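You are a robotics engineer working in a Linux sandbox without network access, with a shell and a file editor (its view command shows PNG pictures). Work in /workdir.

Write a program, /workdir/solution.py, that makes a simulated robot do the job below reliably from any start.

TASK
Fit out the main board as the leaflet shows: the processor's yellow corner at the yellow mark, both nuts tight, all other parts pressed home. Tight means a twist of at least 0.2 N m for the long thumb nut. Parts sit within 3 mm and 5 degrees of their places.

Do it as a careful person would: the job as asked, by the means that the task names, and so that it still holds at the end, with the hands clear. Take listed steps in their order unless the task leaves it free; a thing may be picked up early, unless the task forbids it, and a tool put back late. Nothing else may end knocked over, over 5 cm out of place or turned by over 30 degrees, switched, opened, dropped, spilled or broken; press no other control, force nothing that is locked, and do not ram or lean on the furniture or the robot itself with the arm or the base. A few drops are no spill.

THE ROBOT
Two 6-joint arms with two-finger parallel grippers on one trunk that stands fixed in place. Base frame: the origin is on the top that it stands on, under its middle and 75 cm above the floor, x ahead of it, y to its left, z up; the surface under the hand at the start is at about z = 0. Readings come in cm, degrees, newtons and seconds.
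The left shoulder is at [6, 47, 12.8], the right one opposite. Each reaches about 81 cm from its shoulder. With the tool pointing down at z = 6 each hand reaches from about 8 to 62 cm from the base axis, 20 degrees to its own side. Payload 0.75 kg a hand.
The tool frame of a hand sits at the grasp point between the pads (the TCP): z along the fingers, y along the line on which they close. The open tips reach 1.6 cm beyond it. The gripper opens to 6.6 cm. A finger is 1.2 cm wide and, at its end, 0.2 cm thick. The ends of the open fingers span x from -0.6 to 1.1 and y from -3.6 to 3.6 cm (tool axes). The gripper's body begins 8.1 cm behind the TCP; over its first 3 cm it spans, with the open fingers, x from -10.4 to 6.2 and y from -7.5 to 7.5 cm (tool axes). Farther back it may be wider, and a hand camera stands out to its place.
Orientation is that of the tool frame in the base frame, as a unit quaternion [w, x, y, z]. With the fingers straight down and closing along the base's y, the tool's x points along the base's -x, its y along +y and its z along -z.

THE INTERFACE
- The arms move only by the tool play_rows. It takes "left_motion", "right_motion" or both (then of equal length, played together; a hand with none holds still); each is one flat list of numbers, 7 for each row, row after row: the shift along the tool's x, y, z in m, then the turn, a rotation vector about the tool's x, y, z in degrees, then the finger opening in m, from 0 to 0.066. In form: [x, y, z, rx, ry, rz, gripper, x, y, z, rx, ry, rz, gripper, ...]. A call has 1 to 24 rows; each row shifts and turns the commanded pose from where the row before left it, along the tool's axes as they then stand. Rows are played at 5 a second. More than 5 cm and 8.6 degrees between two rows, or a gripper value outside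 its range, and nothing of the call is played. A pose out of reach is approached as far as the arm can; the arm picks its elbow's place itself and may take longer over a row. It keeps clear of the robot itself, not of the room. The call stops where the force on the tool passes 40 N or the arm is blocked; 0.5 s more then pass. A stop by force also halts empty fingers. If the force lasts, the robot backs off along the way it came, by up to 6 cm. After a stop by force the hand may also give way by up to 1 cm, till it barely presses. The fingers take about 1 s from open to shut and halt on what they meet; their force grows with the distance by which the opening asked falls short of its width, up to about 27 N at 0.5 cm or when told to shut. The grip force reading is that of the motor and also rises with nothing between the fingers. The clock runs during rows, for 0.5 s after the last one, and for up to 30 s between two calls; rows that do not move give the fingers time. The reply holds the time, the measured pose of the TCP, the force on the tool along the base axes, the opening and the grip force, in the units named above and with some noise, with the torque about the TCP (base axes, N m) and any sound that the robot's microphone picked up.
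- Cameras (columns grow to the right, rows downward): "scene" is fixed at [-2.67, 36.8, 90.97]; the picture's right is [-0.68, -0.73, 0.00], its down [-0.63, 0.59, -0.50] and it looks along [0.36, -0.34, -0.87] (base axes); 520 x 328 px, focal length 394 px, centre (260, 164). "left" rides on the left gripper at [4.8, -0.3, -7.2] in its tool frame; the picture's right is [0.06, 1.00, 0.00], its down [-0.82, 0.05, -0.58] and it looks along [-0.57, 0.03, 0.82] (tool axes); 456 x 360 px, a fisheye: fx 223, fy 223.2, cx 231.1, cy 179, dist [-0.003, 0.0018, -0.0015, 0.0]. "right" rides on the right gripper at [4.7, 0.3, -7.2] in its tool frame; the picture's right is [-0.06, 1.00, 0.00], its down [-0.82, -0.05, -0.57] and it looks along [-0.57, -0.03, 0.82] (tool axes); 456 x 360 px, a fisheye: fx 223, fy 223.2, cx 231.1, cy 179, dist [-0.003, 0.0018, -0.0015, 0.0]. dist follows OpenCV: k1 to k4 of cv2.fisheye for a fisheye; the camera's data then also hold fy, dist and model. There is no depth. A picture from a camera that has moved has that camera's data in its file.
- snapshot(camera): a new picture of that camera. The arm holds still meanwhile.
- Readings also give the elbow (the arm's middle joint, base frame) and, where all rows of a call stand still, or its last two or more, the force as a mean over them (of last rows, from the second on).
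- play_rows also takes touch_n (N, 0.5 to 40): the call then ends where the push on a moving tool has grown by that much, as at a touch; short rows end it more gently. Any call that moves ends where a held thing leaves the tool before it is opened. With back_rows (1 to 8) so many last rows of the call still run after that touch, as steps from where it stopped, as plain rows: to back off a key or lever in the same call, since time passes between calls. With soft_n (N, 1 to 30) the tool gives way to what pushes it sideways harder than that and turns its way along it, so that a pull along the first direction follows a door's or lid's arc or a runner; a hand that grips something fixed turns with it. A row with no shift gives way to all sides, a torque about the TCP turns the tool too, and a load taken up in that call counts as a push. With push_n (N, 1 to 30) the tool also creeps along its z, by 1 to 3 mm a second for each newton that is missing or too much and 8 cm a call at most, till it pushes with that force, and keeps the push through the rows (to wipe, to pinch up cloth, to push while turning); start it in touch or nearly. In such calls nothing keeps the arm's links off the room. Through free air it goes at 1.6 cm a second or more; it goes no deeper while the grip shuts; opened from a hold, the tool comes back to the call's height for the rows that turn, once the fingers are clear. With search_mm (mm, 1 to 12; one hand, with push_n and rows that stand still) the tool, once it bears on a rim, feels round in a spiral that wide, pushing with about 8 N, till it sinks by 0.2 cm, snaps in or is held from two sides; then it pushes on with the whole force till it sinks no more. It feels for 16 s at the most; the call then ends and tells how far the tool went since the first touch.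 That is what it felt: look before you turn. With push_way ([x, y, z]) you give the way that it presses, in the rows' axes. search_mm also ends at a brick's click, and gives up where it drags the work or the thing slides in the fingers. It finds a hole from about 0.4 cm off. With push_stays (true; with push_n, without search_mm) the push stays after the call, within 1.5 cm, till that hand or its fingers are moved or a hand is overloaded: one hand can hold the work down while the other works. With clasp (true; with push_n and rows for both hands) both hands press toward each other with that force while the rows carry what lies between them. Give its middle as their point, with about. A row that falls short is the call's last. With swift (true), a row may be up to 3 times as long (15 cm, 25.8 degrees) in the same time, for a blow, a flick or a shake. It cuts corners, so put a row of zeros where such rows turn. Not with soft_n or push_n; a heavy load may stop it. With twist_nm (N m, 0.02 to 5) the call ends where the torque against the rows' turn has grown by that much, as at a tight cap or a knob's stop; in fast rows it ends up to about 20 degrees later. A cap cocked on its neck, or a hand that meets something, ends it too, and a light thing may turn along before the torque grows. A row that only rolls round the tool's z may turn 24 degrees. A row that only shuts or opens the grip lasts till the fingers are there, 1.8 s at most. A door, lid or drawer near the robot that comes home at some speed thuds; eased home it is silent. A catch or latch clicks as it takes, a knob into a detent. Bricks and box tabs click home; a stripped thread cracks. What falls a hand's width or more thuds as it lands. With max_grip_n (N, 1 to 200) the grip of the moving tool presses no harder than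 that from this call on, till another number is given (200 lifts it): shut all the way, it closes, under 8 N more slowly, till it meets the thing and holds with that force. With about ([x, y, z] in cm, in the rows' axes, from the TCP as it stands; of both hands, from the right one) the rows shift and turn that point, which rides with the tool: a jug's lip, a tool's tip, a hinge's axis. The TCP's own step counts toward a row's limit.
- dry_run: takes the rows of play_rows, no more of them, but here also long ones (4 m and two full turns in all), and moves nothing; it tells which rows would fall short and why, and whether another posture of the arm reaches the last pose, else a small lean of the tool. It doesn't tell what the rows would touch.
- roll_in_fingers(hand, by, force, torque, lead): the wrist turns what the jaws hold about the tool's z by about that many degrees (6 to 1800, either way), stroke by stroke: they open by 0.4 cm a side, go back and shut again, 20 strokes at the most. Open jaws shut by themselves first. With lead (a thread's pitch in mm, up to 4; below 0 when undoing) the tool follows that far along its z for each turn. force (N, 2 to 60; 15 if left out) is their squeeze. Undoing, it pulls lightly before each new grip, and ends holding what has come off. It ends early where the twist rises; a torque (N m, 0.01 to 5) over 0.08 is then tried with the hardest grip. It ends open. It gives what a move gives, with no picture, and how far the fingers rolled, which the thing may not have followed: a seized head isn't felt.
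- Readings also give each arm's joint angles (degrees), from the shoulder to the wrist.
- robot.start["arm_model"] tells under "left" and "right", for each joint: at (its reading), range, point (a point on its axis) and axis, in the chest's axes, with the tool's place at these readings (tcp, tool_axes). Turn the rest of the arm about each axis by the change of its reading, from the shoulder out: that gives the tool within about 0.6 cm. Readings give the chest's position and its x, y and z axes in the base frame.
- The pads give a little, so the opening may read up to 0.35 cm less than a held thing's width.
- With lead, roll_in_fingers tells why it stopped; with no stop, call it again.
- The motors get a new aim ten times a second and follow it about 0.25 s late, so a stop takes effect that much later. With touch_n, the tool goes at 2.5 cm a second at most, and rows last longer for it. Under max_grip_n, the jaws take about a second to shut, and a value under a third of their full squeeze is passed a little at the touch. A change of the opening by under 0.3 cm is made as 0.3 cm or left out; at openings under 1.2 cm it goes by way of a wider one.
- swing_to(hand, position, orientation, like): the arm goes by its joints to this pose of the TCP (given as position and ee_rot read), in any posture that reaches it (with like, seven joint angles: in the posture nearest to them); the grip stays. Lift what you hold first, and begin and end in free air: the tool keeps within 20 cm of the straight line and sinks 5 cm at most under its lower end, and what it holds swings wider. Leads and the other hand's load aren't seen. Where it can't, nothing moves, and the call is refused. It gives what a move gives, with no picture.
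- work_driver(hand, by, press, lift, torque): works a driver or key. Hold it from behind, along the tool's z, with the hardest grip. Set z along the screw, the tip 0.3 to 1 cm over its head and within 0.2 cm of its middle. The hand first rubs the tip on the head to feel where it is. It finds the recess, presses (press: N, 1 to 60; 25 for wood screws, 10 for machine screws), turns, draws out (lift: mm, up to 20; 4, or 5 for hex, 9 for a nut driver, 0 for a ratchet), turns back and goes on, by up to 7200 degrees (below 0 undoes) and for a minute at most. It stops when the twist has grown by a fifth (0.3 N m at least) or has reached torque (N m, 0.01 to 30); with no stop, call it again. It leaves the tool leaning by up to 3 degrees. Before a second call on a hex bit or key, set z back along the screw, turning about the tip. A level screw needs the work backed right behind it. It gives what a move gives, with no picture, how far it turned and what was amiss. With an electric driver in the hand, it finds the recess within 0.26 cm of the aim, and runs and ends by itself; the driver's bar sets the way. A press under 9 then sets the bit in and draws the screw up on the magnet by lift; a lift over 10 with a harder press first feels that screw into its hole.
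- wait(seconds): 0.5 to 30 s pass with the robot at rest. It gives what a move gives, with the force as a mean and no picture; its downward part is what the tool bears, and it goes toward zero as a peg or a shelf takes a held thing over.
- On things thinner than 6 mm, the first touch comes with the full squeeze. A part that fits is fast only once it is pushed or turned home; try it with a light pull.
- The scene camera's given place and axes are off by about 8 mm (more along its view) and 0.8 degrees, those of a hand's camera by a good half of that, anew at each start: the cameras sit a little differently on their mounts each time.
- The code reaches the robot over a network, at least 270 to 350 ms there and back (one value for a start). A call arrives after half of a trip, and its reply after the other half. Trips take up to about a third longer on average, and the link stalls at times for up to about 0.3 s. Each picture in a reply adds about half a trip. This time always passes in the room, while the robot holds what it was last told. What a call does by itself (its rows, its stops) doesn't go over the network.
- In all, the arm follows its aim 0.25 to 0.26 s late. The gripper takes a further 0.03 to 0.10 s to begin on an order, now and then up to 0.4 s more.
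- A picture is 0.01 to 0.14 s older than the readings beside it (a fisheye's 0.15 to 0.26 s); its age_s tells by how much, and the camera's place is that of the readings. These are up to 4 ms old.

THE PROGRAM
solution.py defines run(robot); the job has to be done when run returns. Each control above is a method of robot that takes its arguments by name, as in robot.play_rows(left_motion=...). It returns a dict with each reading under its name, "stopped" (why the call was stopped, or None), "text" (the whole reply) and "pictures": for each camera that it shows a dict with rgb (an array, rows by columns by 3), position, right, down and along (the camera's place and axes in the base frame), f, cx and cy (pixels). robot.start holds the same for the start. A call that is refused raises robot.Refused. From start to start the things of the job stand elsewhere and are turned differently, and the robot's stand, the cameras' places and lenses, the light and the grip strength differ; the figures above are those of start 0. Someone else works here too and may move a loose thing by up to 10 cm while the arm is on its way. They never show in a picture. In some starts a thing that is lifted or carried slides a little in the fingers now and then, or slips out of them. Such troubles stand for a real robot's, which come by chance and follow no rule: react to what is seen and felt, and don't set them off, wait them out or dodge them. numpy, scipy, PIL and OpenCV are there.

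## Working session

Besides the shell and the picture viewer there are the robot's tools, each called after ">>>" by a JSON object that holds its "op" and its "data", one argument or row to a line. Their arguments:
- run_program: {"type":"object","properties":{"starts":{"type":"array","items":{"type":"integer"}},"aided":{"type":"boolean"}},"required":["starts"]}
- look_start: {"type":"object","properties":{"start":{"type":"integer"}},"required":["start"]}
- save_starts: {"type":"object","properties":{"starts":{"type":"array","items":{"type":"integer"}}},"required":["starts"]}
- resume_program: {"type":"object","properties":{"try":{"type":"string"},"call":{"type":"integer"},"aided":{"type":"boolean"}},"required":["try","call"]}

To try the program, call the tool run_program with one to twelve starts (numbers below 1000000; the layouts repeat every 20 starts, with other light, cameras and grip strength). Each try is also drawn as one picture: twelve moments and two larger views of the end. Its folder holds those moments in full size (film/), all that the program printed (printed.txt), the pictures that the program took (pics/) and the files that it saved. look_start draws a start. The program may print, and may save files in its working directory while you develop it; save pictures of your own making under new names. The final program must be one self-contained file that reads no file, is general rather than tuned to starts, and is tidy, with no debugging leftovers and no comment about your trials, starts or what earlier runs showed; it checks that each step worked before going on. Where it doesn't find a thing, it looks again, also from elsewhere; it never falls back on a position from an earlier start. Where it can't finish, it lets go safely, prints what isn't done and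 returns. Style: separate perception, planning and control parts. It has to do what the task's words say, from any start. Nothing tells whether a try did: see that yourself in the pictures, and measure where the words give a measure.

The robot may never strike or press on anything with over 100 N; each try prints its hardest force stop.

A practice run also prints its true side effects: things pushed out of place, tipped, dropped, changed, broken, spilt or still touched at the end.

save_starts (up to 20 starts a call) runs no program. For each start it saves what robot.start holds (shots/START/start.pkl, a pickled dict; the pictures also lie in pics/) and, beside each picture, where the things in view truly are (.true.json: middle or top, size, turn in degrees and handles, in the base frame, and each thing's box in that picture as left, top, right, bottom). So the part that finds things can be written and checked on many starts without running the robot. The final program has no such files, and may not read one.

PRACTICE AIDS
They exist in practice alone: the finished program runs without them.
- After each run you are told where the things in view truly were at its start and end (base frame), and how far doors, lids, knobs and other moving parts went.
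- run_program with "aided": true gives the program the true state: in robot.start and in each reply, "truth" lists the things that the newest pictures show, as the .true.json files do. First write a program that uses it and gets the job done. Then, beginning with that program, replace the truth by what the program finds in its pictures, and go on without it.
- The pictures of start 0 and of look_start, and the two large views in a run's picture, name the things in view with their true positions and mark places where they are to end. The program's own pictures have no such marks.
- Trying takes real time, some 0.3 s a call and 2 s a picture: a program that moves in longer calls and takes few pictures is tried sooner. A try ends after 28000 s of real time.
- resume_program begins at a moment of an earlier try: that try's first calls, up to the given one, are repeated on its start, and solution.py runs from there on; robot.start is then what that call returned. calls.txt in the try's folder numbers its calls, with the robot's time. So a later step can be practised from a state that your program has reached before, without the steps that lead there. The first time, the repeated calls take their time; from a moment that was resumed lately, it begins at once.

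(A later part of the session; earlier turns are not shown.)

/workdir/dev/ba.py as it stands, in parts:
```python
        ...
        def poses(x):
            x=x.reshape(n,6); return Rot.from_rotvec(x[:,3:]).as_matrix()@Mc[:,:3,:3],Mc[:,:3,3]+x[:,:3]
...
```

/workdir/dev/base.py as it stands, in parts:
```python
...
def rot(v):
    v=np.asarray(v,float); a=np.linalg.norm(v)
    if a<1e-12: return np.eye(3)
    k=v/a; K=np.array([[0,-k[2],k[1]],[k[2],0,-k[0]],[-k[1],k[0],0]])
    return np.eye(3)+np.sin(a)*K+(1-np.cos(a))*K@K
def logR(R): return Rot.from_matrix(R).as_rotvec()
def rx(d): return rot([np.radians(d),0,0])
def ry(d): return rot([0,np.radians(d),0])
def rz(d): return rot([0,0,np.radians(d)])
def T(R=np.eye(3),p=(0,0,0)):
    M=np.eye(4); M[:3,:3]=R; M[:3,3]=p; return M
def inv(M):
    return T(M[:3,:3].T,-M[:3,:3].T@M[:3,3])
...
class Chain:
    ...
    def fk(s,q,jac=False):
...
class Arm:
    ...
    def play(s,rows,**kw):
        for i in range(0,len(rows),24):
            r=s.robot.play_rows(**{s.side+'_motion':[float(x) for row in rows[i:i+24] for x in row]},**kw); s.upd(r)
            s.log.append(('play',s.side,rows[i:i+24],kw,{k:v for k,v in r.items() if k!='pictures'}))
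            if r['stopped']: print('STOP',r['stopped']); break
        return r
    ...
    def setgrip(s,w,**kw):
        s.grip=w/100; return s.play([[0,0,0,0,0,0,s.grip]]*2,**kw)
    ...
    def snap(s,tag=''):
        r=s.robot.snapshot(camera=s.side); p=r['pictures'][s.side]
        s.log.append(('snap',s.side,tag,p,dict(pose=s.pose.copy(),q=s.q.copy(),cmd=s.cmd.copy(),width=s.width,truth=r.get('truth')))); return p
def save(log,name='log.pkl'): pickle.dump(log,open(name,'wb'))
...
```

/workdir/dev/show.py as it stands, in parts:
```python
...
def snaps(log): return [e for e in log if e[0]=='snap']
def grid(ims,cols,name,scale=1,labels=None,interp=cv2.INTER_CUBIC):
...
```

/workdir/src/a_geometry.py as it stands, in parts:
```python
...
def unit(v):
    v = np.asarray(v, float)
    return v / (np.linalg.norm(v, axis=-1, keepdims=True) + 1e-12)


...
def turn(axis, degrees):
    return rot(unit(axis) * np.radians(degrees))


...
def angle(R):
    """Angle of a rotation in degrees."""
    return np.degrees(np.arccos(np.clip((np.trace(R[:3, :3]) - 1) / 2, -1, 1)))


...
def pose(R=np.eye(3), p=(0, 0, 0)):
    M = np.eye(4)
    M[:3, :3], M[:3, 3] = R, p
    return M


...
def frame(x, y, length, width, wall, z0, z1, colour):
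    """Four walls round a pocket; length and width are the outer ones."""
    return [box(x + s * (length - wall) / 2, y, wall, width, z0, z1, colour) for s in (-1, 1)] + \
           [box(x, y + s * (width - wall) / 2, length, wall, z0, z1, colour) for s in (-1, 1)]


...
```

```bash
cd /workdir && cat > src/d_kinematics.py <<'EOF'
# ======================================================================================
# The arms' kinematics
# ======================================================================================

MOVING_JOINTS = [0, 1, 3, 4, 5, 6]
DOWN = np.diag([-1.0, 1.0, -1.0])


def about(axis, angles):
    """Rotation matrices about coordinate axis 0, 1 or 2, for an array of angles."""
    R = np.zeros(np.shape(angles) + (3, 3))
    i, j = (axis + 1) % 3, (axis + 2) % 3
    R[..., axis, axis] = 1
    R[..., i, i] = R[..., j, j] = np.cos(angles)
    R[..., j, i] = np.sin(angles)
    R[..., i, j] = -np.sin(angles)
    return R


class Chain:
    """One arm as its motors read it, in the base frame. All methods take arrays of postures or poses."""

    FLANGE = turn(Y, 90)

    def __init__(self, model, chest):
        at, ranges, points, axes = (np.array(model[k], float)[MOVING_JOINTS] for k in ("at", "range", "point", "axis"))
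        hand = np.sign(axes[0, 2])
        self.signs = np.array([hand, 1, 1, hand, 1, hand])
        self.low, self.high = np.radians(ranges.T)
        self.shoulder = points[1] + chest
        upper = points[2] - points[1]
        self.upper = np.linalg.norm(upper)
        self.rake = np.arctan2(upper @ np.cross(axes[1], Z), upper[2]) - np.radians(at[1])
        self.fore = np.linalg.norm(points[4] - points[2])
        self.hand = np.linalg.norm(model["tcp"] - points[4])

    def links(self, q):
        """Elbow, wrist, the forearm's and the wrist's axes and the tool's pose."""
        q = np.moveaxis(np.asarray(q, float), -1, 0)
        waist = about(2, q[0])
        elbow = self.shoulder + self.upper * (waist @ about(1, q[1] + self.rake))[..., 2]
        forearm = waist @ about(1, q[1] + q[2] - np.pi / 2) @ about(0, q[3])
        wrist = elbow + self.fore * forearm[..., 0]
        M = np.zeros(q.shape[1:] + (4, 4))
        M[..., :3, :3] = forearm @ about(1, q[4]) @ about(0, q[5]) @ self.FLANGE
        M[..., :3, 3], M[..., 3, 3] = wrist + self.hand * M[..., :3, 2], 1
        return elbow, wrist, waist, forearm, M

    def forward(self, q):
        return self.links(q)[-1]

    def inverse(self, M):
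        """The posture with the elbow up and the wrist bent down; out of reach the elbow is NaN."""
        w = M[..., :3, 3] - self.hand * M[..., :3, 2] - self.shoulder
        out, span = np.hypot(w[..., 0], w[..., 1]), np.linalg.norm(w, axis=-1)
        with np.errstate(invalid="ignore"):
            raised = np.arccos((self.upper ** 2 + span ** 2 - self.fore ** 2) / (2 * self.upper * span))
            bend = np.arccos((span ** 2 - self.upper ** 2 - self.fore ** 2) / (2 * self.upper * self.fore))
        q0 = np.arctan2(w[..., 1], w[..., 0])
        q1 = np.arctan2(out, w[..., 2]) - raised - self.rake
        q2 = bend + self.rake
        R = np.swapaxes(about(2, q0) @ about(1, q1 + q2 - np.pi / 2), -1, -2) @ M[..., :3, :3] @ self.FLANGE.T
        q3, q5 = np.arctan2(R[..., 1, 0], -R[..., 2, 0]), np.arctan2(R[..., 0, 1], R[..., 0, 2])
        return np.stack([q0, q1, q2, q3, np.arccos(np.clip(R[..., 0, 0], -1, 1)), q5], -1)

    def margin(self, q):
        """How many degrees a posture keeps from the joints' ends, a stretched elbow and a straight wrist."""
        low, high = np.maximum(self.low, np.radians([-180, -90, 22, -100, 12, -180])), self.high.copy()
        high[3] = np.radians(100)
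        return np.degrees(np.nan_to_num(np.minimum(q - low, high - q), nan=-1.0).min(-1))

    def load(self, q):
        """Roughly the torques that the arm's own weight puts on its joints, in N m."""
        elbow, wrist, waist, forearm, M = self.links(q)
        hand = M[..., :3, 3] - 11 * M[..., :3, 2] - 0.8 * M[..., :3, 0]
        masses = [(1, 0.8, (self.shoulder + elbow) / 2), (2, 0.75, (elbow + wrist) / 2), (5, 0.8, hand)]
        joints = [(self.shoulder, waist[..., 2]), (self.shoulder, waist[..., 1]), (elbow, waist[..., 1]),
                  (wrist, forearm[..., 0]), (wrist, forearm[..., 1]), (wrist, M[..., :3, 2])]
        return np.stack([sum((np.cross(centre - point, -0.098 * mass * Z) * axis).sum(-1)
                             for last, mass, centre in masses if last >= j)
                         for j, (point, axis) in enumerate(joints)], -1)
EOF
cat > /tmp/t.py <<'EOF'
import sys; sys.path.insert(0,'/workdir/dev')
from eng import *
import base
st=pickle.load(open('/workdir/shots/3/start.pkl','rb'))
for side in ['left','right']:
    c=Chain(st['arm_model'][side],np.array(st['chest position'])); b=base.Chain(st['arm_model'][side],np.array(st['chest position']))
    print(c.upper,np.degrees(c.rake),c.fore,c.hand)
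    q=np.radians([30,20,70,25,60,-100]); M=c.forward(q*c.signs); print(np.abs(M-b.fk(q)).max(), np.degrees(c.inverse(M)),c.load(q*c.signs),c.margin(q))
EOF
python3 /tmp/t.py
cat > solution.py <<'EOF'
import sys; sys.path.insert(0,'/workdir/dev')
import eng as E
from base import *
def run(robot):
    log=[]; L=Arm(robot,'left',log); R=Arm(robot,'right',log); rng=np.random.default_rng(0)
    for A in L,R: A.c=E.Chain(robot.start['arm_model'][A.side],np.array(robot.start['chest position']))
    def jmove(A,M,still=2):
        q0=A.c.inverse(A.cmd); q1=A.c.inverse(M); P=A.c.forward(q0+(q1-q0)*np.linspace(0,1,200)[:,None]); P[-1]=M
        rows=[]; last=A.cmd
        for i,Q in enumerate(P):
            if i==199 or np.linalg.norm(Q[:3,3]-last[:3,3])>3.5 or E.angle(inv(last)@Q)>7.2:
                D=inv(last)@Q; last=Q; rows.append([*(D[:3,3]/100),*np.degrees(logR(D[:3,:3])),A.grip])
        A.play(rows+[[0,0,0,0,0,0,A.grip]]*still); A.cmd=M.copy()
    def via(A,M,tag):
        up=max(A.cmd[2,3],M[2,3],13)
        if np.linalg.norm(A.cmd[:3,3]-M[:3,3])>10 and A.cmd[2,3]<11:
            jmove(A,T(A.cmd[:3,:3],A.cmd[:3,3]+[0,0,3]) if A.c.margin(A.c.inverse(T(A.cmd[:3,:3],A.cmd[:3,3]+[0,0,3])))>0 else A.cmd,0)
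        jmove(A,M); A.snap(tag)
    body=np.array([[x,y,z] for x in(-10.4,6.2) for y in(-7.5,7.5) for z in(-8.1,-11)]+[[0,3.6,1.6],[0,-3.6,1.6]])
    def views(A,X,n,d,zmin):
        C=[]
        for _ in range(3000):
            Rm=rot(np.r_[rng.normal(0,0.4,2),0])@rz(rng.uniform(-180,180))@DOWN
            dirn=E.unit(np.array([-4.8,0,7.2])+[rng.uniform(0,5),rng.uniform(-1,1),0])
            cam=X-Rm@dirn*d; M=T(Rm,cam-Rm@np.array([4.8,0,-7.2])); B=body@Rm.T+M[:3,3]
            if A.c.margin(A.c.inverse(M))<6 or B[-2:,2].min()<zmin or B[:8,2].min()<zmin+4 or (B[:,0]-0.42*B[:,2]).max()>53 or B[:,0].min()<12: continue
            C.append((M,E.unit(cam-X)))
        out=[]
        while C and len(out)<n:
            q=A.c.inverse(out[-1][0] if out else A.cmd)
            sc=[min([np.linalg.norm(v-o[1]) for o in out]+[0.9])-0.15*np.abs(A.c.inverse(M)-q).max()+(0.5*v[2] if not out else 0) for M,v in C]
            out.append(C[int(np.argmax(sc))])
        return [o[0] for o in out]
    truth=robot.start['truth']
    for A,O,sg in [(L,R,1),(R,L,-1)]:
        jmove(O,T(DOWN,[25,-sg*32,22]))
        for (x,y,z,a,b,c) in [(36,8,18,0,0,0),(36,8,16,30,0,0),(32,2,11,15,-25,0),(30,2,11,-25,0,0),(36,4,10,0,0,60),(39,8,10,10,-20,-110),(39,12,10,0,20,-60),(38,0,10,0,-25,10)]:
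            via(A,T(rx(sg*b)@ry(a)@rz(sg*c)@DOWN,[x,sg*y+2,z]),'board')
        for (x,y,z,a,c) in ([(26,14,16,15,0),(34,28,16,10,0),(46,28,14,10,0),(32,24,13,10,-70)] if sg>0 else [(28,-20,15,15,0),(42,-22,15,10,0),(34,-22,12,10,70)]):
            via(A,T(ry(a)@rz(c)@DOWN,[x,y,z]),'over')
        seen=set()
        for t in sorted(truth,key=lambda t:t['centre'][0]):
            if (t['centre'][1]>-3)!=(sg>0) or 'shirt' in t['name'] or t['name'] in seen: continue
            if 'nut' not in t['name']: seen.add(t['name'])
            big=max(t['size'])>5
            for M in views(A,np.array(t['centre']),4,17 if big else 15,6.5): via(A,M,t['name'])
        jmove(A,T(DOWN,[34,sg*25,20]))
        jmove(A,T(DOWN,[30,sg*20,14]),1); q=A.c.inverse(A.cmd)
        if sg>0:
            for k,s in enumerate([1]*8+[-1]*12+[0]*2+[1]*10):
                q=q+np.radians(0.25)*s*np.array([0.3,1,1,1,1,1]); M=A.c.forward(q); D=inv(A.cmd)@M; A.cmd=M
                r=A.play([[*(D[:3,3]/100),*np.degrees(logR(D[:3,:3])),A.grip]]+[[0,0,0,0,0,0,A.grip]]*(1 if s else 20)); log.append(('stair',q.copy(),A.c.inverse(A.pose),A.force))
        jmove(A,T(rz(-sg*30)@ry(-50)@DOWN,[45,sg*38,30]))
        for w in [6.6,5,3.5,2,1,0]:
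            A.setgrip(w); A.play([[0,0,0,0,0,0,A.grip]]*4); A.snap('finger')
        A.setgrip(6.6)
    jmove(R,T(rx(45)@rz(-90)@DOWN,[36,-14,22]))
    for c in [0,-45,-90]:
        jmove(L,T(rz(c)@DOWN,[30,14,10])); R.snap('other'); log.append(('otherpose',L.pose.copy()))
    jmove(L,T(DOWN,[30,30,20])); jmove(R,T(rz(110)@ry(-30)@DOWN,[24,-16,24])); R.snap('stand')
    save(log)
EOF
```

```text
30.593733018381396 11.230252038049388 29.995404648045675 19.972776471988062
0.00549306948966688 [-30.  20.  70. -25.  60. 100.] [0.    6.828 3.796 0.316 0.31  0.033] 47.99999999999999
30.586307393995764 11.225135994706783 30.002774871668123 19.98244229317327
0.013972493676906339 [  30.   20.   70.   25.   60. -100.] [ 0.     6.828  3.797 -0.316  0.311 -0.033] 47.99999999999999
```

>>> {"op": "run_program", "data": {
  "starts": [4,14,12,10],
  "aided": true
}}

```text
start 4: the program crashed; ended at 250 s after 153 calls; force stops 0; side effects: none; picture: runs/004_start4/film.png
truly, at the start (base frame, cm): processor middle [33.6, -21.5, 1.9], turned -90.0 degrees; heat sink middle [48.0, -33.5, 2.3], turned 73.0 degrees; processor fan middle [37.2, -30.7, 1.6], turned -113.0 degrees; long thumb nut middle [42.2, -18.9, 1.8], turned 65.0 degrees; blue memory module middle [28.0, -27.0, 2.6], turned -90.0 degrees; long thumb nut middle [40.0, -24.7, 2.7], turned -90.0 degrees; blue memory module middle [23.4, -27.0, 2.6], turned -90.0 degrees; green network card middle [52.1, 26.6, 1.5], turned -4.0 degrees; red sound card middle [39.2, 22.0, 1.5], turned 104.0 degrees; chipset cooler middle [43.5, 14.0, 1.9], turned -172.0 degrees; black beeper middle [54.5, 14.2, 0.7], turned -84.0 degrees; orange firmware module middle [44.7, 29.2, 1.5], turned 132.0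 degrees; purple security module middle [32.0, 21.8, 1.5], turned -13.0 degrees; teal flash module middle [28.8, 17.3, 1.5], turned 18.0 degrees; yellow loopback plug middle [29.6, 29.1, 1.4], turned -112.0 degrees; yellow loopback plug middle [23.3, 17.1, 1.4], turned -135.0 degrees
truly, at the end (base frame, cm): processor middle [33.6, -21.5, 1.9], turned -90.0 degrees; heat sink middle [48.0, -33.5, 2.3], turned 73.0 degrees; processor fan middle [37.2, -30.7, 1.6], turned -113.0 degrees; long thumb nut middle [42.2, -18.9, 1.8], turned 65.0 degrees; blue memory module middle [28.0, -27.0, 2.6], turned -90.0 degrees; long thumb nut middle [40.0, -24.7, 2.7], turned -90.0 degrees; blue memory module middle [23.4, -27.0, 2.6], turned -90.0 degrees; green network card middle [52.1, 26.6, 1.5], turned -4.0 degrees; red sound card middle [39.2, 22.0, 1.5], turned 104.0 degrees; chipset cooler middle [43.5, 14.0, 1.9], turned -172.0 degrees; black beeper middle [54.1, 5.1, 0.7], turned -177.0 degrees; orange firmware module middle [44.7, 29.2, 1.5], turned 132.0 degrees; purple security module middle [32.0, 21.8, 1.5], turned -13.0 degrees; teal flash module middle [28.8, 17.3, 1.5], turned 18.0 degrees; yellow loopback plug middle [29.6, 29.1, 1.4], turned -112.0 degrees; yellow loopback plug middle [23.3, 17.1, 1.4], turned -135.0 degrees
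Traceback (most recent call last):
  File "solution.py", line 38, in run
    via(A,T(rx(sg*b)@ry(a)@rz(sg*c)@DOWN,[x,sg*y+2,z]),'board')
    ~~~^^^^^^^^^^^^^^^^^^^^^^^^^^^^^^^^^^^^^^^^^^^^^^^^^^^^^^^^
  File "solution.py", line 18, in via
    jmove(A,M); A.snap(tag)
    ~~~~~^^^^^
  File "solution.py", line 13, in jmove
    A.play(rows+[[0,0,0,0,0,0,A.grip]]*still); A.cmd=M.copy()
    ~~~~~~^^^^^^^^^^^^^^^^^^^^^^^^^^^^^^^^^^^
  File "/workdir/dev/base.py", line 63, in play
    r=s.robot.play_rows(**{s.side+'_motion':[float(x) for row in rows[i:i+24] for x in row]},**kw); s.upd(r)
Refused: row 1 steps farther than a row can; nothing moved

start 14: the program crashed; ended at 270 s after 158 calls; force stops 0; side effects: none; picture: runs/004_start14/film.png
truly, at the start (base frame, cm): processor middle [33.6, -26.5, 1.9], turned -90.0 degrees; heat sink middle [53.6, -37.2, 2.1], turned -113.0 degrees; processor fan middle [37.8, -41.1, 1.6], turned -120.0 degrees; long thumb nut middle [38.8, -25.4, 1.8], turned 115.0 degrees; blue memory module middle [28.0, -32.0, 2.6], turned -90.0 degrees; long thumb nut middle [43.1, -27.9, 1.8], turned 96.0 degrees; blue memory module middle [23.4, -32.0, 2.6], turned -90.0 degrees; green network card middle [44.5, 26.0, 3.7], turned -90.0 degrees; red sound card middle [44.5, 20.5, 3.7], turned -90.0 degrees; chipset cooler middle [41.5, 9.2, 1.9], turned 72.0 degrees; black beeper middle [55.9, 11.7, 0.7], turned 27.0 degrees; orange firmware module middle [37.4, 23.3, 1.5], turned -137.0 degrees; purple security module middle [51.5, 20.9, 1.5], turned 15.0 degrees; teal flash module middle [51.2, 8.7, 1.5], turned -27.0 degrees; yellow loopback plug middle [11.7, -7.9, 0.6], turned 84.0 degrees; yellow loopback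 plug middle [22.0, 4.1, 1.4], turned -155.0 degrees
truly, at the end (base frame, cm): processor middle [33.6, -26.5, 1.9], turned -90.0 degrees; heat sink middle [53.6, -37.2, 2.1], turned -113.0 degrees; processor fan middle [37.8, -41.1, 1.6], turned -120.0 degrees; long thumb nut middle [38.8, -25.4, 1.8], turned 115.0 degrees; blue memory module middle [28.0, -32.0, 2.6], turned -90.0 degrees; long thumb nut middle [43.2, -27.9, 1.8], turned 96.0 degrees; blue memory module middle [23.4, -32.0, 2.6], turned -90.0 degrees; green network card middle [44.5, 26.0, 3.7], turned -90.0 degrees; red sound card middle [44.6, 20.5, 3.7], turned -90.0 degrees; chipset cooler middle [41.5, 9.2, 1.9], turned 72.0 degrees; black beeper middle [55.9, 11.7, 0.7], turned 27.0 degrees; orange firmware module middle [37.4, 23.3, 1.5], turned -137.0 degrees; purple security module middle [51.5, 20.9, 1.5], turned 15.0 degrees; teal flash module middle [51.2, 8.7, 1.5], turned -27.0 degrees; yellow loopback plug middle [11.7, -7.9, 0.6], turned 84.0 degrees; yellow loopback plug middle [22.0, 4.1, 1.4], turned -155.0 degrees
Traceback (most recent call last):
  File "solution.py", line 38, in run
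    via(A,T(rx(sg*b)@ry(a)@rz(sg*c)@DOWN,[x,sg*y+2,z]),'board')
    ~~~^^^^^^^^^^^^^^^^^^^^^^^^^^^^^^^^^^^^^^^^^^^^^^^^^^^^^^^^
  File "solution.py", line 18, in via
    jmove(A,M); A.snap(tag)
    ~~~~~^^^^^
  File "solution.py", line 13, in jmove
    A.play(rows+[[0,0,0,0,0,0,A.grip]]*still); A.cmd=M.copy()
    ~~~~~~^^^^^^^^^^^^^^^^^^^^^^^^^^^^^^^^^^^
  File "/workdir/dev/base.py", line 63, in play
    r=s.robot.play_rows(**{s.side+'_motion':[float(x) for row in rows[i:i+24] for x in row]},**kw); s.upd(r)
Refused: row 1 steps farther than a row can; nothing moved

start 12: the program crashed; ended at 250 s after 148 calls; force stops 0; side effects: none; picture: runs/004_start12/film.png
truly, at the start (base frame, cm): processor middle [33.6, -26.5, 1.9], turned -90.0 degrees; heat sink middle [51.4, -37.9, 2.3], turned -125.0 degrees; processor fan middle [38.8, -40.6, 1.6], turned 5.0 degrees; long thumb nut middle [42.0, -24.9, 1.8], turned -93.0 degrees; blue memory module middle [28.0, -32.0, 2.6], turned -90.0 degrees; long thumb nut middle [40.0, -29.7, 2.7], turned -90.0 degrees; blue memory module middle [23.4, -32.0, 2.6], turned -90.0 degrees; green network card middle [39.3, 30.2, 0.8], turned -151.0 degrees; red sound card middle [50.7, 18.6, 1.5], turned -49.0 degrees; chipset cooler middle [53.3, 11.4, 1.1], turned -50.0 degrees; black beeper middle [34.4, 10.4, 1.5], turned -65.0 degrees; orange firmware module middle [39.6, 23.1, 1.5], turned -160.0 degrees; purple security module middle [51.9, 25.1, 1.5], turned 16.0 degrees; teal flash module middle [39.9, 9.0, 1.5], turned -103.0 degrees; yellow loopback plug middle [12.9, 27.0, 0.6], turned -35.0 degrees; yellow loopback plug middle [18.0, 19.8, 0.6], turned -24.0 degrees
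truly, at the end (base frame, cm): processor middle [33.6, -26.5, 1.9], turned -90.0 degrees; heat sink middle [51.4, -37.9, 2.3], turned -125.0 degrees; processor fan middle [38.8, -40.6, 1.6], turned 5.0 degrees; long thumb nut middle [42.0, -24.9, 1.8], turned -93.0 degrees; blue memory module middle [28.0, -32.0, 2.6], turned -90.0 degrees; long thumb nut middle [40.0, -29.7, 2.7], turned -90.0 degrees; blue memory module middle [23.4, -32.0, 2.6], turned -90.0 degrees; green network card middle [39.3, 30.2, 0.8], turned -151.0 degrees; red sound card middle [50.7, 18.6, 1.5], turned -49.0 degrees; chipset cooler middle [53.3, 11.4, 1.1], turned -50.0 degrees; black beeper middle [34.4, 10.4, 1.5], turned -65.0 degrees; orange firmware module middle [39.6, 23.1, 1.5], turned -160.0 degrees; purple security module middle [51.9, 25.1, 1.5], turned 16.0 degrees; teal flash module middle [39.9, 9.0, 1.5], turned -103.0 degrees; white loopback plug middle [23.7, 21.7, 1.4], turned -67.0 degrees; bare main board middle [37.5, -7.0, 3.2], turned -90.0 degrees
Traceback (most recent call last):
  File "solution.py", line 38, in run
    via(A,T(rx(sg*b)@ry(a)@rz(sg*c)@DOWN,[x,sg*y+2,z]),'board')
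    ~~~^^^^^^^^^^^^^^^^^^^^^^^^^^^^^^^^^^^^^^^^^^^^^^^^^^^^^^^^
  File "solution.py", line 18, in via
    jmove(A,M); A.snap(tag)
    ~~~~~^^^^^
  File "solution.py", line 13, in jmove
    A.play(rows+[[0,0,0,0,0,0,A.grip]]*still); A.cmd=M.copy()
    ~~~~~~^^^^^^^^^^^^^^^^^^^^^^^^^^^^^^^^^^^
  File "/workdir/dev/base.py", line 63, in play
    r=s.robot.play_rows(**{s.side+'_motion':[float(x) for row in rows[i:i+24] for x in row]},**kw); s.upd(r)
Refused: row 1 steps farther than a row can; nothing moved

start 10: the program crashed; ended at 250 s after 154 calls; force stops 0; side effects: none; picture: runs/004_start10/film.png
truly, at the start (base frame, cm): processor middle [33.6, -16.5, 1.9], turned -90.0 degrees; heat sink middle [47.8, -22.0, 2.3], turned -90.0 degrees; processor fan middle [33.9, -27.2, 1.6], turned -123.0 degrees; long thumb nut middle [40.0, -14.5, 2.7], turned -90.0 degrees; blue memory module middle [28.0, -22.0, 2.6], turned -90.0 degrees; long thumb nut middle [38.8, -19.8, 1.8], turned 71.0 degrees; blue memory module middle [23.4, -22.0, 2.6], turned -90.0 degrees; green network card middle [53.0, 35.0, 1.3], turned 25.0 degrees; red sound card middle [34.4, 27.5, 1.6], turned 124.0 degrees; chipset cooler middle [54.3, 15.2, 1.2], turned 83.0 degrees; black beeper middle [44.4, 24.4, 1.5], turned -29.0 degrees; orange firmware module middle [43.9, 32.2, 1.7], turned 90.0 degrees; purple security module middle [53.4, 27.6, 0.8], turned 11.0 degrees; teal flash module middle [29.8, 19.4, 1.5], turned -132.0 degrees; yellow loopback plug middle [19.2, 13.3, 1.1], turned -40.0 degrees; yellow loopback plug middle [21.9, 16.8, 1.4], turned -136.0 degrees
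truly, at the end (base frame, cm): processor middle [33.6, -16.5, 1.9], turned -90.0 degrees; heat sink middle [47.8, -22.0, 2.3], turned -90.0 degrees; processor fan middle [33.9, -27.2, 1.6], turned -123.0 degrees; long thumb nut middle [40.0, -14.5, 2.7], turned -90.0 degrees; blue memory module middle [28.0, -22.0, 2.6], turned -90.0 degrees; long thumb nut middle [38.8, -19.8, 1.8], turned 71.0 degrees; blue memory module middle [23.4, -22.0, 2.6], turned -90.0 degrees; green network card middle [53.0, 35.0, 1.3], turned 25.0 degrees; red sound card middle [34.4, 27.5, 1.6], turned 124.0 degrees; chipset cooler middle [54.3, 15.2, 1.2], turned 83.0 degrees; black beeper middle [44.4, 24.4, 1.5], turned -29.0 degrees; orange firmware module middle [43.9, 32.2, 1.7], turned 90.0 degrees; purple security module middle [53.4, 27.6, 0.8], turned 11.0 degrees; teal flash module middle [29.8, 19.4, 1.5], turned -132.0 degrees; yellow loopback plug middle [19.2, 13.3, 1.1], turned -40.0 degrees; yellow loopback plug middle [21.9, 16.8, 1.4], turned -136.0 degrees
Traceback (most recent call last):
  File "solution.py", line 38, in run
    via(A,T(rx(sg*b)@ry(a)@rz(sg*c)@DOWN,[x,sg*y+2,z]),'board')
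    ~~~^^^^^^^^^^^^^^^^^^^^^^^^^^^^^^^^^^^^^^^^^^^^^^^^^^^^^^^^
  File "solution.py", line 18, in via
    jmove(A,M); A.snap(tag)
    ~~~~~^^^^^
  File "solution.py", line 13, in jmove
    A.play(rows+[[0,0,0,0,0,0,A.grip]]*still); A.cmd=M.copy()
    ~~~~~~^^^^^^^^^^^^^^^^^^^^^^^^^^^^^^^^^^^
  File "/workdir/dev/base.py", line 63, in play
    r=s.robot.play_rows(**{s.side+'_motion':[float(x) for row in rows[i:i+24] for x in row]},**kw); s.upd(r)
Refused: row 1 steps farther than a row can; nothing moved
```

```bash
cd /workdir && python3 - <<'EOF'
import json
for s in range(20):
    T={}
    for c in ['scene','left','right']:
        for t in json.load(open(f'shots/{s}/pics/000_{c}.true.json'))['things']: T[t['name'],tuple(t['centre'])]=t
    p=[k[1] for k in T if k[0]=='processor'][0]; dy=p[1]+16.5
    print(s,p,' '.join(f"{k[0].split()[0][:3]}({k[1][0]:.0f},{k[1][1]:.0f})" for k in sorted(T) if 'memory' not in k[0] and k[0]!='processor'))
s=open('solution.py').read()
s=s.replace("def run(robot):\n    log=[];","def run(robot):\n    log=[]\n    try: run2(robot,log)\n    finally: save(log)\ndef run2(robot,log):\n    dy=[t for t in robot.start['truth'] if t['name']=='processor'][0]['centre'][1]+16.5\n    pass;")
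s=s.replace("        up=max(A.cmd[2,3],M[2,3],13)\n","        if A.c.margin(A.c.inverse(M))<0: return\n")
s=s.replace("[x,sg*y+2,z]","[x,sg*y+dy*0.7,z]").replace("[x,y,z]),'over')","[x,y+dy,z]),'over')").replace("t['centre'][1]>-3","t['centre'][1]>-9+dy")
open('solution.py','w').write(s)
EOF
```

```text
0 (33.6, -16.5, 1.9) bla(35,20) chi(54,11) gre(50,33) hea(48,-22) lon(40,-20) lon(42,-13) ora(35,33) pro(44,-33) pur(48,26) red(41,27) tea(54,20) yel(15,14) yel(22,5)
1 (33.6, -16.5, 1.9) bla(41,18) chi(50,26) gre(38,34) hea(49,-30) lon(38,-17) lon(41,-12) ora(31,30) pro(38,-28) pur(51,32) red(38,25) tea(55,22) yel(21,32) yel(22,25)
2 (33.6, -16.5, 1.9) bla(56,22) chi(44,24) gre(52,30) hea(53,-22) lon(40,-20) lon(43,-13) ora(37,34) pro(34,-26) pur(31,31) red(38,27) tea(54,4) yel(16,14) yel(17,21)
3 (33.6, -16.5, 1.9) bla(50,1) chi(55,19) gre(44,36) hea(54,-27) lon(44,-18) lon(45,-14) ora(47,26) pro(39,-33) pur(37,31) red(54,34) tea(54,2) yel(21,31) yel(22,1)
4 (33.6, -21.5, 1.9) bla(54,14) chi(44,14) gre(52,27) hea(48,-34) lon(40,-25) lon(42,-19) ora(45,29) pro(37,-31) pur(32,22) red(39,22) tea(29,17) yel(23,17) yel(30,29)
5 (33.6, -21.5, 1.9) bla(55,19) chi(43,21) gre(46,31) hea(53,-35) lon(40,-25) lon(44,-19) ora(51,23) pro(41,-35) pur(35,27) red(44,26) tea(47,21) yel(18,24) yel(23,8)
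6 (33.6, -16.5, 1.9) bla(29,20) chi(54,26) gre(44,36) hea(50,-27) lon(40,-20) lon(42,-14) ora(38,28) pro(39,-32) pur(53,36) red(45,29) tea(37,20) yel(16,8) yel(26,39)
7 (33.6, -16.5, 1.9) bla(49,22) chi(54,2) gre(53,29) hea(48,-30) lon(40,-14) lon(41,-18) ora(47,29) pro(38,-28) pur(32,31) red(37,31) tea(53,15) yel(13,20) yel(20,25)
8 (33.6, -16.5, 1.9) bla(46,19) chi(53,7) gre(53,31) hea(49,-26) lon(39,-17) lon(45,-15) ora(54,38) pro(32,-32) pur(31,29) red(40,27) tea(38,23) yel(14,6) yel(27,38)
9 (33.6, -16.5, 1.9) bla(51,13) chi(44,20) gre(51,36) hea(48,-22) lon(40,-20) lon(40,-14) ora(36,33) pro(33,-28) pur(43,26) red(44,30) tea(53,25) yel(20,24) yel(23,10)
10 (33.6, -16.5, 1.9) bla(44,24) chi(54,15) gre(53,35) hea(48,-22) lon(39,-20) lon(40,-14) ora(44,32) pro(34,-27) pur(53,28) red(34,28) tea(30,19) yel(19,13) yel(22,17)
11 (33.6, -16.5, 1.9) bla(53,16) chi(51,26) gre(40,34) hea(50,-22) lon(38,-19) lon(44,-13) ora(33,38) pro(38,-28) pur(40,27) red(51,33) tea(54,9) yel(11,19) yel(18,21)
12 (33.6, -26.5, 1.9) bla(34,10) chi(53,11) gre(39,30) hea(51,-38) lon(40,-30) lon(42,-25) ora(40,23) pro(39,-41) pur(52,25) red(51,19) tea(40,9) yel(13,27) yel(18,20)
13 (33.6, -16.5, 1.9) bla(54,-3) chi(30,23) gre(44,36) hea(45,-28) lon(40,-20) lon(40,-14) ora(32,32) pro(34,-27) pur(53,27) red(38,33) tea(38,26) yel(20,22) yel(20,1)
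14 (33.6, -26.5, 1.9) bla(56,12) chi(42,9) gre(44,26) hea(54,-37) lon(39,-25) lon(43,-28) ora(37,23) pro(38,-41) pur(52,21) red(44,20) tea(51,9) yel(12,-8) yel(22,4)
15 (33.6, -16.5, 1.9) bla(44,23) chi(54,23) gre(53,31) hea(54,-30) lon(42,-14) lon(44,-18) ora(32,32) pro(34,-29) pur(32,38) red(44,27) tea(33,26) yel(22,35) yel(27,31)
16 (33.6, -16.5, 1.9) bla(54,20) chi(55,5) gre(48,33) hea(52,-30) lon(40,-18) lon(45,-15) ora(42,28) pro(37,-26) pur(34,38) red(51,27) tea(54,-4) yel(20,23) yel(21,9)
17 (33.6, -26.5, 1.9) bla(50,-10) chi(54,15) gre(50,29) hea(48,-40) lon(40,-30) lon(40,-24) ora(31,19) pro(34,-39) pur(46,17) red(44,20) tea(30,14) yel(19,24) yel(22,-4)
18 (33.6, -6.5, 1.9) bla(50,32) chi(46,30) gre(44,46) hea(50,-14) lon(40,-10) lon(40,-4) ora(31,43) pro(34,-20) pur(36,47) red(54,44) tea(53,4) yel(14,7) yel(25,30)
19 (33.6, -26.5, 1.9) bla(50,-1) chi(54,7) gre(51,25) hea(52,-36) lon(40,-30) lon(41,-26) ora(54,18) pro(37,-40) pur(31,24) red(40,18) tea(32,10) yel(15,-6) yel(25,0)
```

>>> {"op": "run_program", "data": {
  "starts": [4,14,0],
  "aided": true
}}

```text
start 4: the program ran to its end; ended at 444 s after 258 calls; force stops 0; side effects: none; picture: runs/005_start4/film.png
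truly, at the start (base frame, cm): processor middle [33.6, -21.5, 1.9], turned -90.0 degrees; heat sink middle [48.0, -33.5, 2.3], turned 73.0 degrees; processor fan middle [37.2, -30.7, 1.6], turned -113.0 degrees; long thumb nut middle [42.2, -18.9, 1.8], turned 65.0 degrees; blue memory module middle [28.0, -27.0, 2.6], turned -90.0 degrees; long thumb nut middle [40.0, -24.7, 2.7], turned -90.0 degrees; blue memory module middle [23.4, -27.0, 2.6], turned -90.0 degrees; green network card middle [52.1, 26.6, 1.5], turned -4.0 degrees; red sound card middle [39.2, 22.0, 1.5], turned 104.0 degrees; chipset cooler middle [43.5, 14.0, 1.9], turned -172.0 degrees; black beeper middle [54.5, 14.2, 0.7], turned -84.0 degrees; orange firmware module middle [44.7, 29.2, 1.5], turned 132.0 degrees; purple security module middle [32.0, 21.8, 1.5], turned -13.0 degrees; teal flash module middle [28.8, 17.3, 1.5], turned 18.0 degrees; yellow loopback plug middle [29.6, 29.1, 1.4], turned -112.0 degrees; yellow loopback plug middle [23.3, 17.1, 1.4], turned -135.0 degrees
truly, at the end (base frame, cm): processor middle [33.6, -21.5, 1.9], turned -90.0 degrees; heat sink middle [48.0, -33.5, 2.3], turned 73.0 degrees; processor fan middle [37.2, -30.7, 1.6], turned -113.0 degrees; long thumb nut middle [42.2, -18.9, 1.8], turned 65.0 degrees; blue memory module middle [28.0, -27.0, 2.6], turned -90.0 degrees; long thumb nut middle [40.0, -24.7, 2.7], turned -90.0 degrees; blue memory module middle [23.4, -27.0, 2.6], turned -90.0 degrees; green network card middle [52.1, 26.6, 1.5], turned -4.0 degrees; red sound card middle [39.2, 22.0, 1.5], turned 104.0 degrees; chipset cooler middle [43.5, 14.0, 1.9], turned -172.0 degrees; black beeper middle [54.5, 14.2, 0.7], turned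 -84.0 degrees; orange firmware module middle [44.7, 29.2, 1.5], turned 132.0 degrees; purple security module middle [32.0, 21.8, 1.5], turned -13.0 degrees; teal flash module middle [28.8, 17.3, 1.5], turned 18.0 degrees; yellow loopback plug middle [29.6, 29.1, 1.4], turned -112.0 degrees; yellow loopback plug middle [23.3, 17.1, 1.4], turned -135.0 degrees

start 14: the program ran to its end; ended at 440 s after 248 calls; force stops 0; side effects: none; picture: runs/005_start14/film.png
truly, at the start (base frame, cm): processor middle [33.6, -26.5, 1.9], turned -90.0 degrees; heat sink middle [53.6, -37.2, 2.1], turned -113.0 degrees; processor fan middle [37.8, -41.1, 1.6], turned -120.0 degrees; long thumb nut middle [38.8, -25.4, 1.8], turned 115.0 degrees; blue memory module middle [28.0, -32.0, 2.6], turned -90.0 degrees; long thumb nut middle [43.1, -27.9, 1.8], turned 96.0 degrees; blue memory module middle [23.4, -32.0, 2.6], turned -90.0 degrees; green network card middle [44.5, 26.0, 3.7], turned -90.0 degrees; red sound card middle [44.5, 20.5, 3.7], turned -90.0 degrees; chipset cooler middle [41.5, 9.2, 1.9], turned 72.0 degrees; black beeper middle [55.9, 11.7, 0.7], turned 27.0 degrees; orange firmware module middle [37.4, 23.3, 1.5], turned -137.0 degrees; purple security module middle [51.5, 20.9, 1.5], turned 15.0 degrees; teal flash module middle [51.2, 8.7, 1.5], turned -27.0 degrees; yellow loopback plug middle [11.7, -7.9, 0.6], turned 84.0 degrees; yellow loopback plug middle [22.0, 4.1, 1.4], turned -155.0 degrees
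truly, at the end (base frame, cm): processor middle [33.6, -26.5, 1.9], turned -90.0 degrees; heat sink middle [53.6, -37.2, 2.1], turned -113.0 degrees; processor fan middle [37.8, -41.1, 1.6], turned -120.0 degrees; long thumb nut middle [38.8, -25.4, 1.8], turned 116.0 degrees; blue memory module middle [28.0, -32.0, 2.6], turned -90.0 degrees; long thumb nut middle [43.1, -27.9, 1.8], turned 96.0 degrees; blue memory module middle [23.4, -32.0, 2.6], turned -90.0 degrees; green network card middle [44.5, 26.0, 3.7], turned -90.0 degrees; red sound card middle [44.5, 20.5, 3.7], turned -90.0 degrees; chipset cooler middle [41.5, 9.2, 1.9], turned 72.0 degrees; black beeper middle [55.9, 11.7, 0.7], turned 27.0 degrees; orange firmware module middle [37.4, 23.3, 1.5], turned -137.0 degrees; purple security module middle [51.5, 20.9, 1.5], turned 15.0 degrees; teal flash module middle [51.2, 8.7, 1.5], turned -27.0 degrees; yellow loopback plug middle [11.7, -7.9, 0.6], turned 84.0 degrees; yellow loopback plug middle [22.0, 4.1, 1.4], turned -155.0 degrees

start 0: the program ran to its end; ended at 450 s after 262 calls; force stops 0; side effects: none; picture: runs/005_start0/film.png
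truly, at the start (base frame, cm): processor middle [33.6, -16.5, 1.9], turned -90.0 degrees; heat sink middle [47.8, -22.0, 2.3], turned -90.0 degrees; processor fan middle [44.4, -33.2, 1.6], turned 83.0 degrees; long thumb nut middle [42.2, -12.9, 1.8], turned 117.0 degrees; blue memory module middle [28.0, -22.0, 2.6], turned -90.0 degrees; long thumb nut middle [40.0, -19.7, 2.7], turned -90.0 degrees; blue memory module middle [23.4, -22.0, 2.6], turned -90.0 degrees; green network card middle [49.5, 32.8, 2.4], turned -168.0 degrees; red sound card middle [40.7, 27.3, 1.5], turned 84.0 degrees; chipset cooler middle [54.4, 10.9, 1.1], turned 148.0 degrees; black beeper middle [34.7, 19.7, 1.5], turned 50.0 degrees; orange firmware module middle [34.6, 32.6, 1.5], turned -106.0 degrees; purple security module middle [47.8, 26.5, 1.5], turned -114.0 degrees; teal flash module middle [53.7, 20.1, 0.8], turned 39.0 degrees; yellow loopback plug middle [15.2, 14.1, 0.6], turned -133.0 degrees; yellow loopback plug middle [22.1, 5.0, 1.4], turned 77.0 degrees
truly, at the end (base frame, cm): processor middle [33.6, -16.5, 1.9], turned -90.0 degrees; heat sink middle [47.8, -22.0, 2.3], turned -90.0 degrees; processor fan middle [44.4, -33.2, 1.6], turned 83.0 degrees; long thumb nut middle [42.2, -12.9, 1.8], turned 117.0 degrees; blue memory module middle [28.0, -22.0, 2.6], turned -90.0 degrees; long thumb nut middle [40.0, -19.7, 2.7], turned -90.0 degrees; blue memory module middle [23.4, -22.0, 2.6], turned -90.0 degrees; green network card middle [49.6, 33.0, 2.4], turned -168.0 degrees; red sound card middle [40.7, 27.3, 1.5], turned 84.0 degrees; chipset cooler middle [54.9, 13.9, 1.1], turned 147.0 degrees; black beeper middle [34.7, 19.7, 1.5], turned 50.0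 degrees; orange firmware module middle [34.6, 32.6, 1.5], turned -106.0 degrees; purple security module middle [47.8, 26.5, 1.5], turned -114.0 degrees; teal flash module middle [53.7, 20.1, 0.8], turned 39.0 degrees; yellow loopback plug middle [15.2, 14.1, 0.6], turned -133.0 degrees; yellow loopback plug middle [22.1, 5.0, 1.4], turned 77.0 degrees
```

```bash
cd /workdir && cat > /tmp/t.py <<'EOF'
import sys; sys.path.insert(0,'/workdir/dev')
from eng import *
log=load('005_start4')
st=[e for e in log if e[0]=='stair']
for e in st: print(np.degrees(e[1]-st[0][1])[1].round(2),np.degrees(e[2]-e[1]).round(2),e[3])
S=snaps(load('005_start14'))
grid([e[3]['rgb'] for e in S if e[2] in('other','stand')]+[e[3]['rgb'] for e in S if e[2]=='finger'][3:6:2],3,'a',1.35)
EOF
python3 /tmp/t.py
```

```text
0.0 [ 0.16 -0.55 -0.19 -0.23 -0.33 -0.02] [0.6 0.7 2.9]
0.25 [ 0.04 -0.67 -0.11 -0.34 -0.55 -0.01] [ 0.3 -0.9  3. ]
0.5 [-0.09 -0.54 -0.3  -0.3  -0.25  0.06] [ 0.4 -0.6  4.4]
0.75 [-0.07 -0.62 -0.26 -0.5  -0.39 -0.11] [ 0.2 -1.3  2.7]
1.0 [-0.13 -0.53 -0.31 -0.02 -0.26 -0.1 ] [ 0.7 -0.7  2.7]
1.25 [-0.07 -0.58 -0.23 -0.29 -0.4  -0.21] [ 0.8 -1.6  2.3]
1.5 [-0.08 -0.48 -0.14 -0.41 -0.2   0.02] [-1.1  1.   1.5]
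1.75 [-0.09 -0.67 -0.2  -0.15 -0.36 -0.09] [ 0.2 -0.5  3.5]
1.5 [ 0.06 -0.44  0.14 -0.07 -0.03  0.18] [-2.4  3.5 -0.9]
1.25 [-0.02 -0.11  0.3   0.24  0.01 -0.09] [-3.3  2.7 -3.4]
1.0 [ 0.14  0.05  0.49 -0.    0.06  0.04] [-3.2  3.8 -3.6]
0.75 [ 0.16  0.28  0.5  -0.16 -0.01  0.13] [-3.   2.7 -5.4]
0.5 [ 0.2   0.52  0.56 -0.07 -0.05  0.05] [ 0.1  0.4 -5.1]
0.25 [0.07 0.72 0.45 0.2  0.13 0.09] [ 2.3 -1.9 -4.2]
0.0 [ 0.13  0.74  0.38  0.15  0.1  -0.05] [ 0.8 -0.8 -6.6]
-0.25 [ 0.04  0.56  0.64  0.19 -0.13 -0.01] [ 1.5 -1.6 -5.1]
-0.5 [ 0.1   0.71  0.57 -0.2  -0.15  0.06] [ 2.  -3.  -6.4]
-0.75 [ 0.15  0.64  0.66 -0.16 -0.17  0.35] [ 2.3 -3.2 -5. ]
-1.0 [ 0.18  0.64  0.52 -0.19 -0.11  0.06] [ 0.4 -0.4 -5.8]
-1.25 [0.18 0.91 0.22 0.1  0.19 0.33] [ 1.2 -0.2 -5.7]
-1.25 [0.14 0.75 0.13 0.03 0.19 0.31] [ 3.4 -2.5 -4.9]
-1.25 [0.09 0.68 0.01 0.05 0.22 0.26] [ 1.9 -3.3 -3.5]
-1.0 [ 0.01  0.37 -0.19 -0.2  -0.02  0.  ] [ 1.4 -2.6 -2.8]
-0.75 [-0.02  0.14 -0.29 -0.39 -0.19 -0.22] [ 5.1 -6.7  1.8]
-0.5 [-0.07 -0.1  -0.2  -0.25 -0.37  0.02] [ 4.7 -4.7  2.3]
-0.25 [-0.01 -0.33 -0.06 -0.22 -0.19 -0.29] [ 0.1 -0.1  1.1]
0.0 [-0.06 -0.65 -0.06 -0.14 -0.43 -0.15] [-1.5  0.8  1.6]
0.25 [-0.16 -0.64 -0.28 -0.26 -0.32 -0.  ] [ 0.1 -1.6  3.8]
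0.5 [ 0.03 -0.52 -0.27 -0.48 -0.15 -0.11] [-1.7  1.2  1.7]
0.75 [-0.08 -0.78  0.09 -0.16 -0.56 -0.22] [ 2.2 -0.9  4. ]
1.0 [-0.12 -0.63 -0.09 -0.35 -0.56  0.01] [ 2.1 -1.   4.1]
1.25 [-0.06 -0.34 -0.31 -0.31 -0.07 -0.08] [-0.4  0.5  1.9]
```

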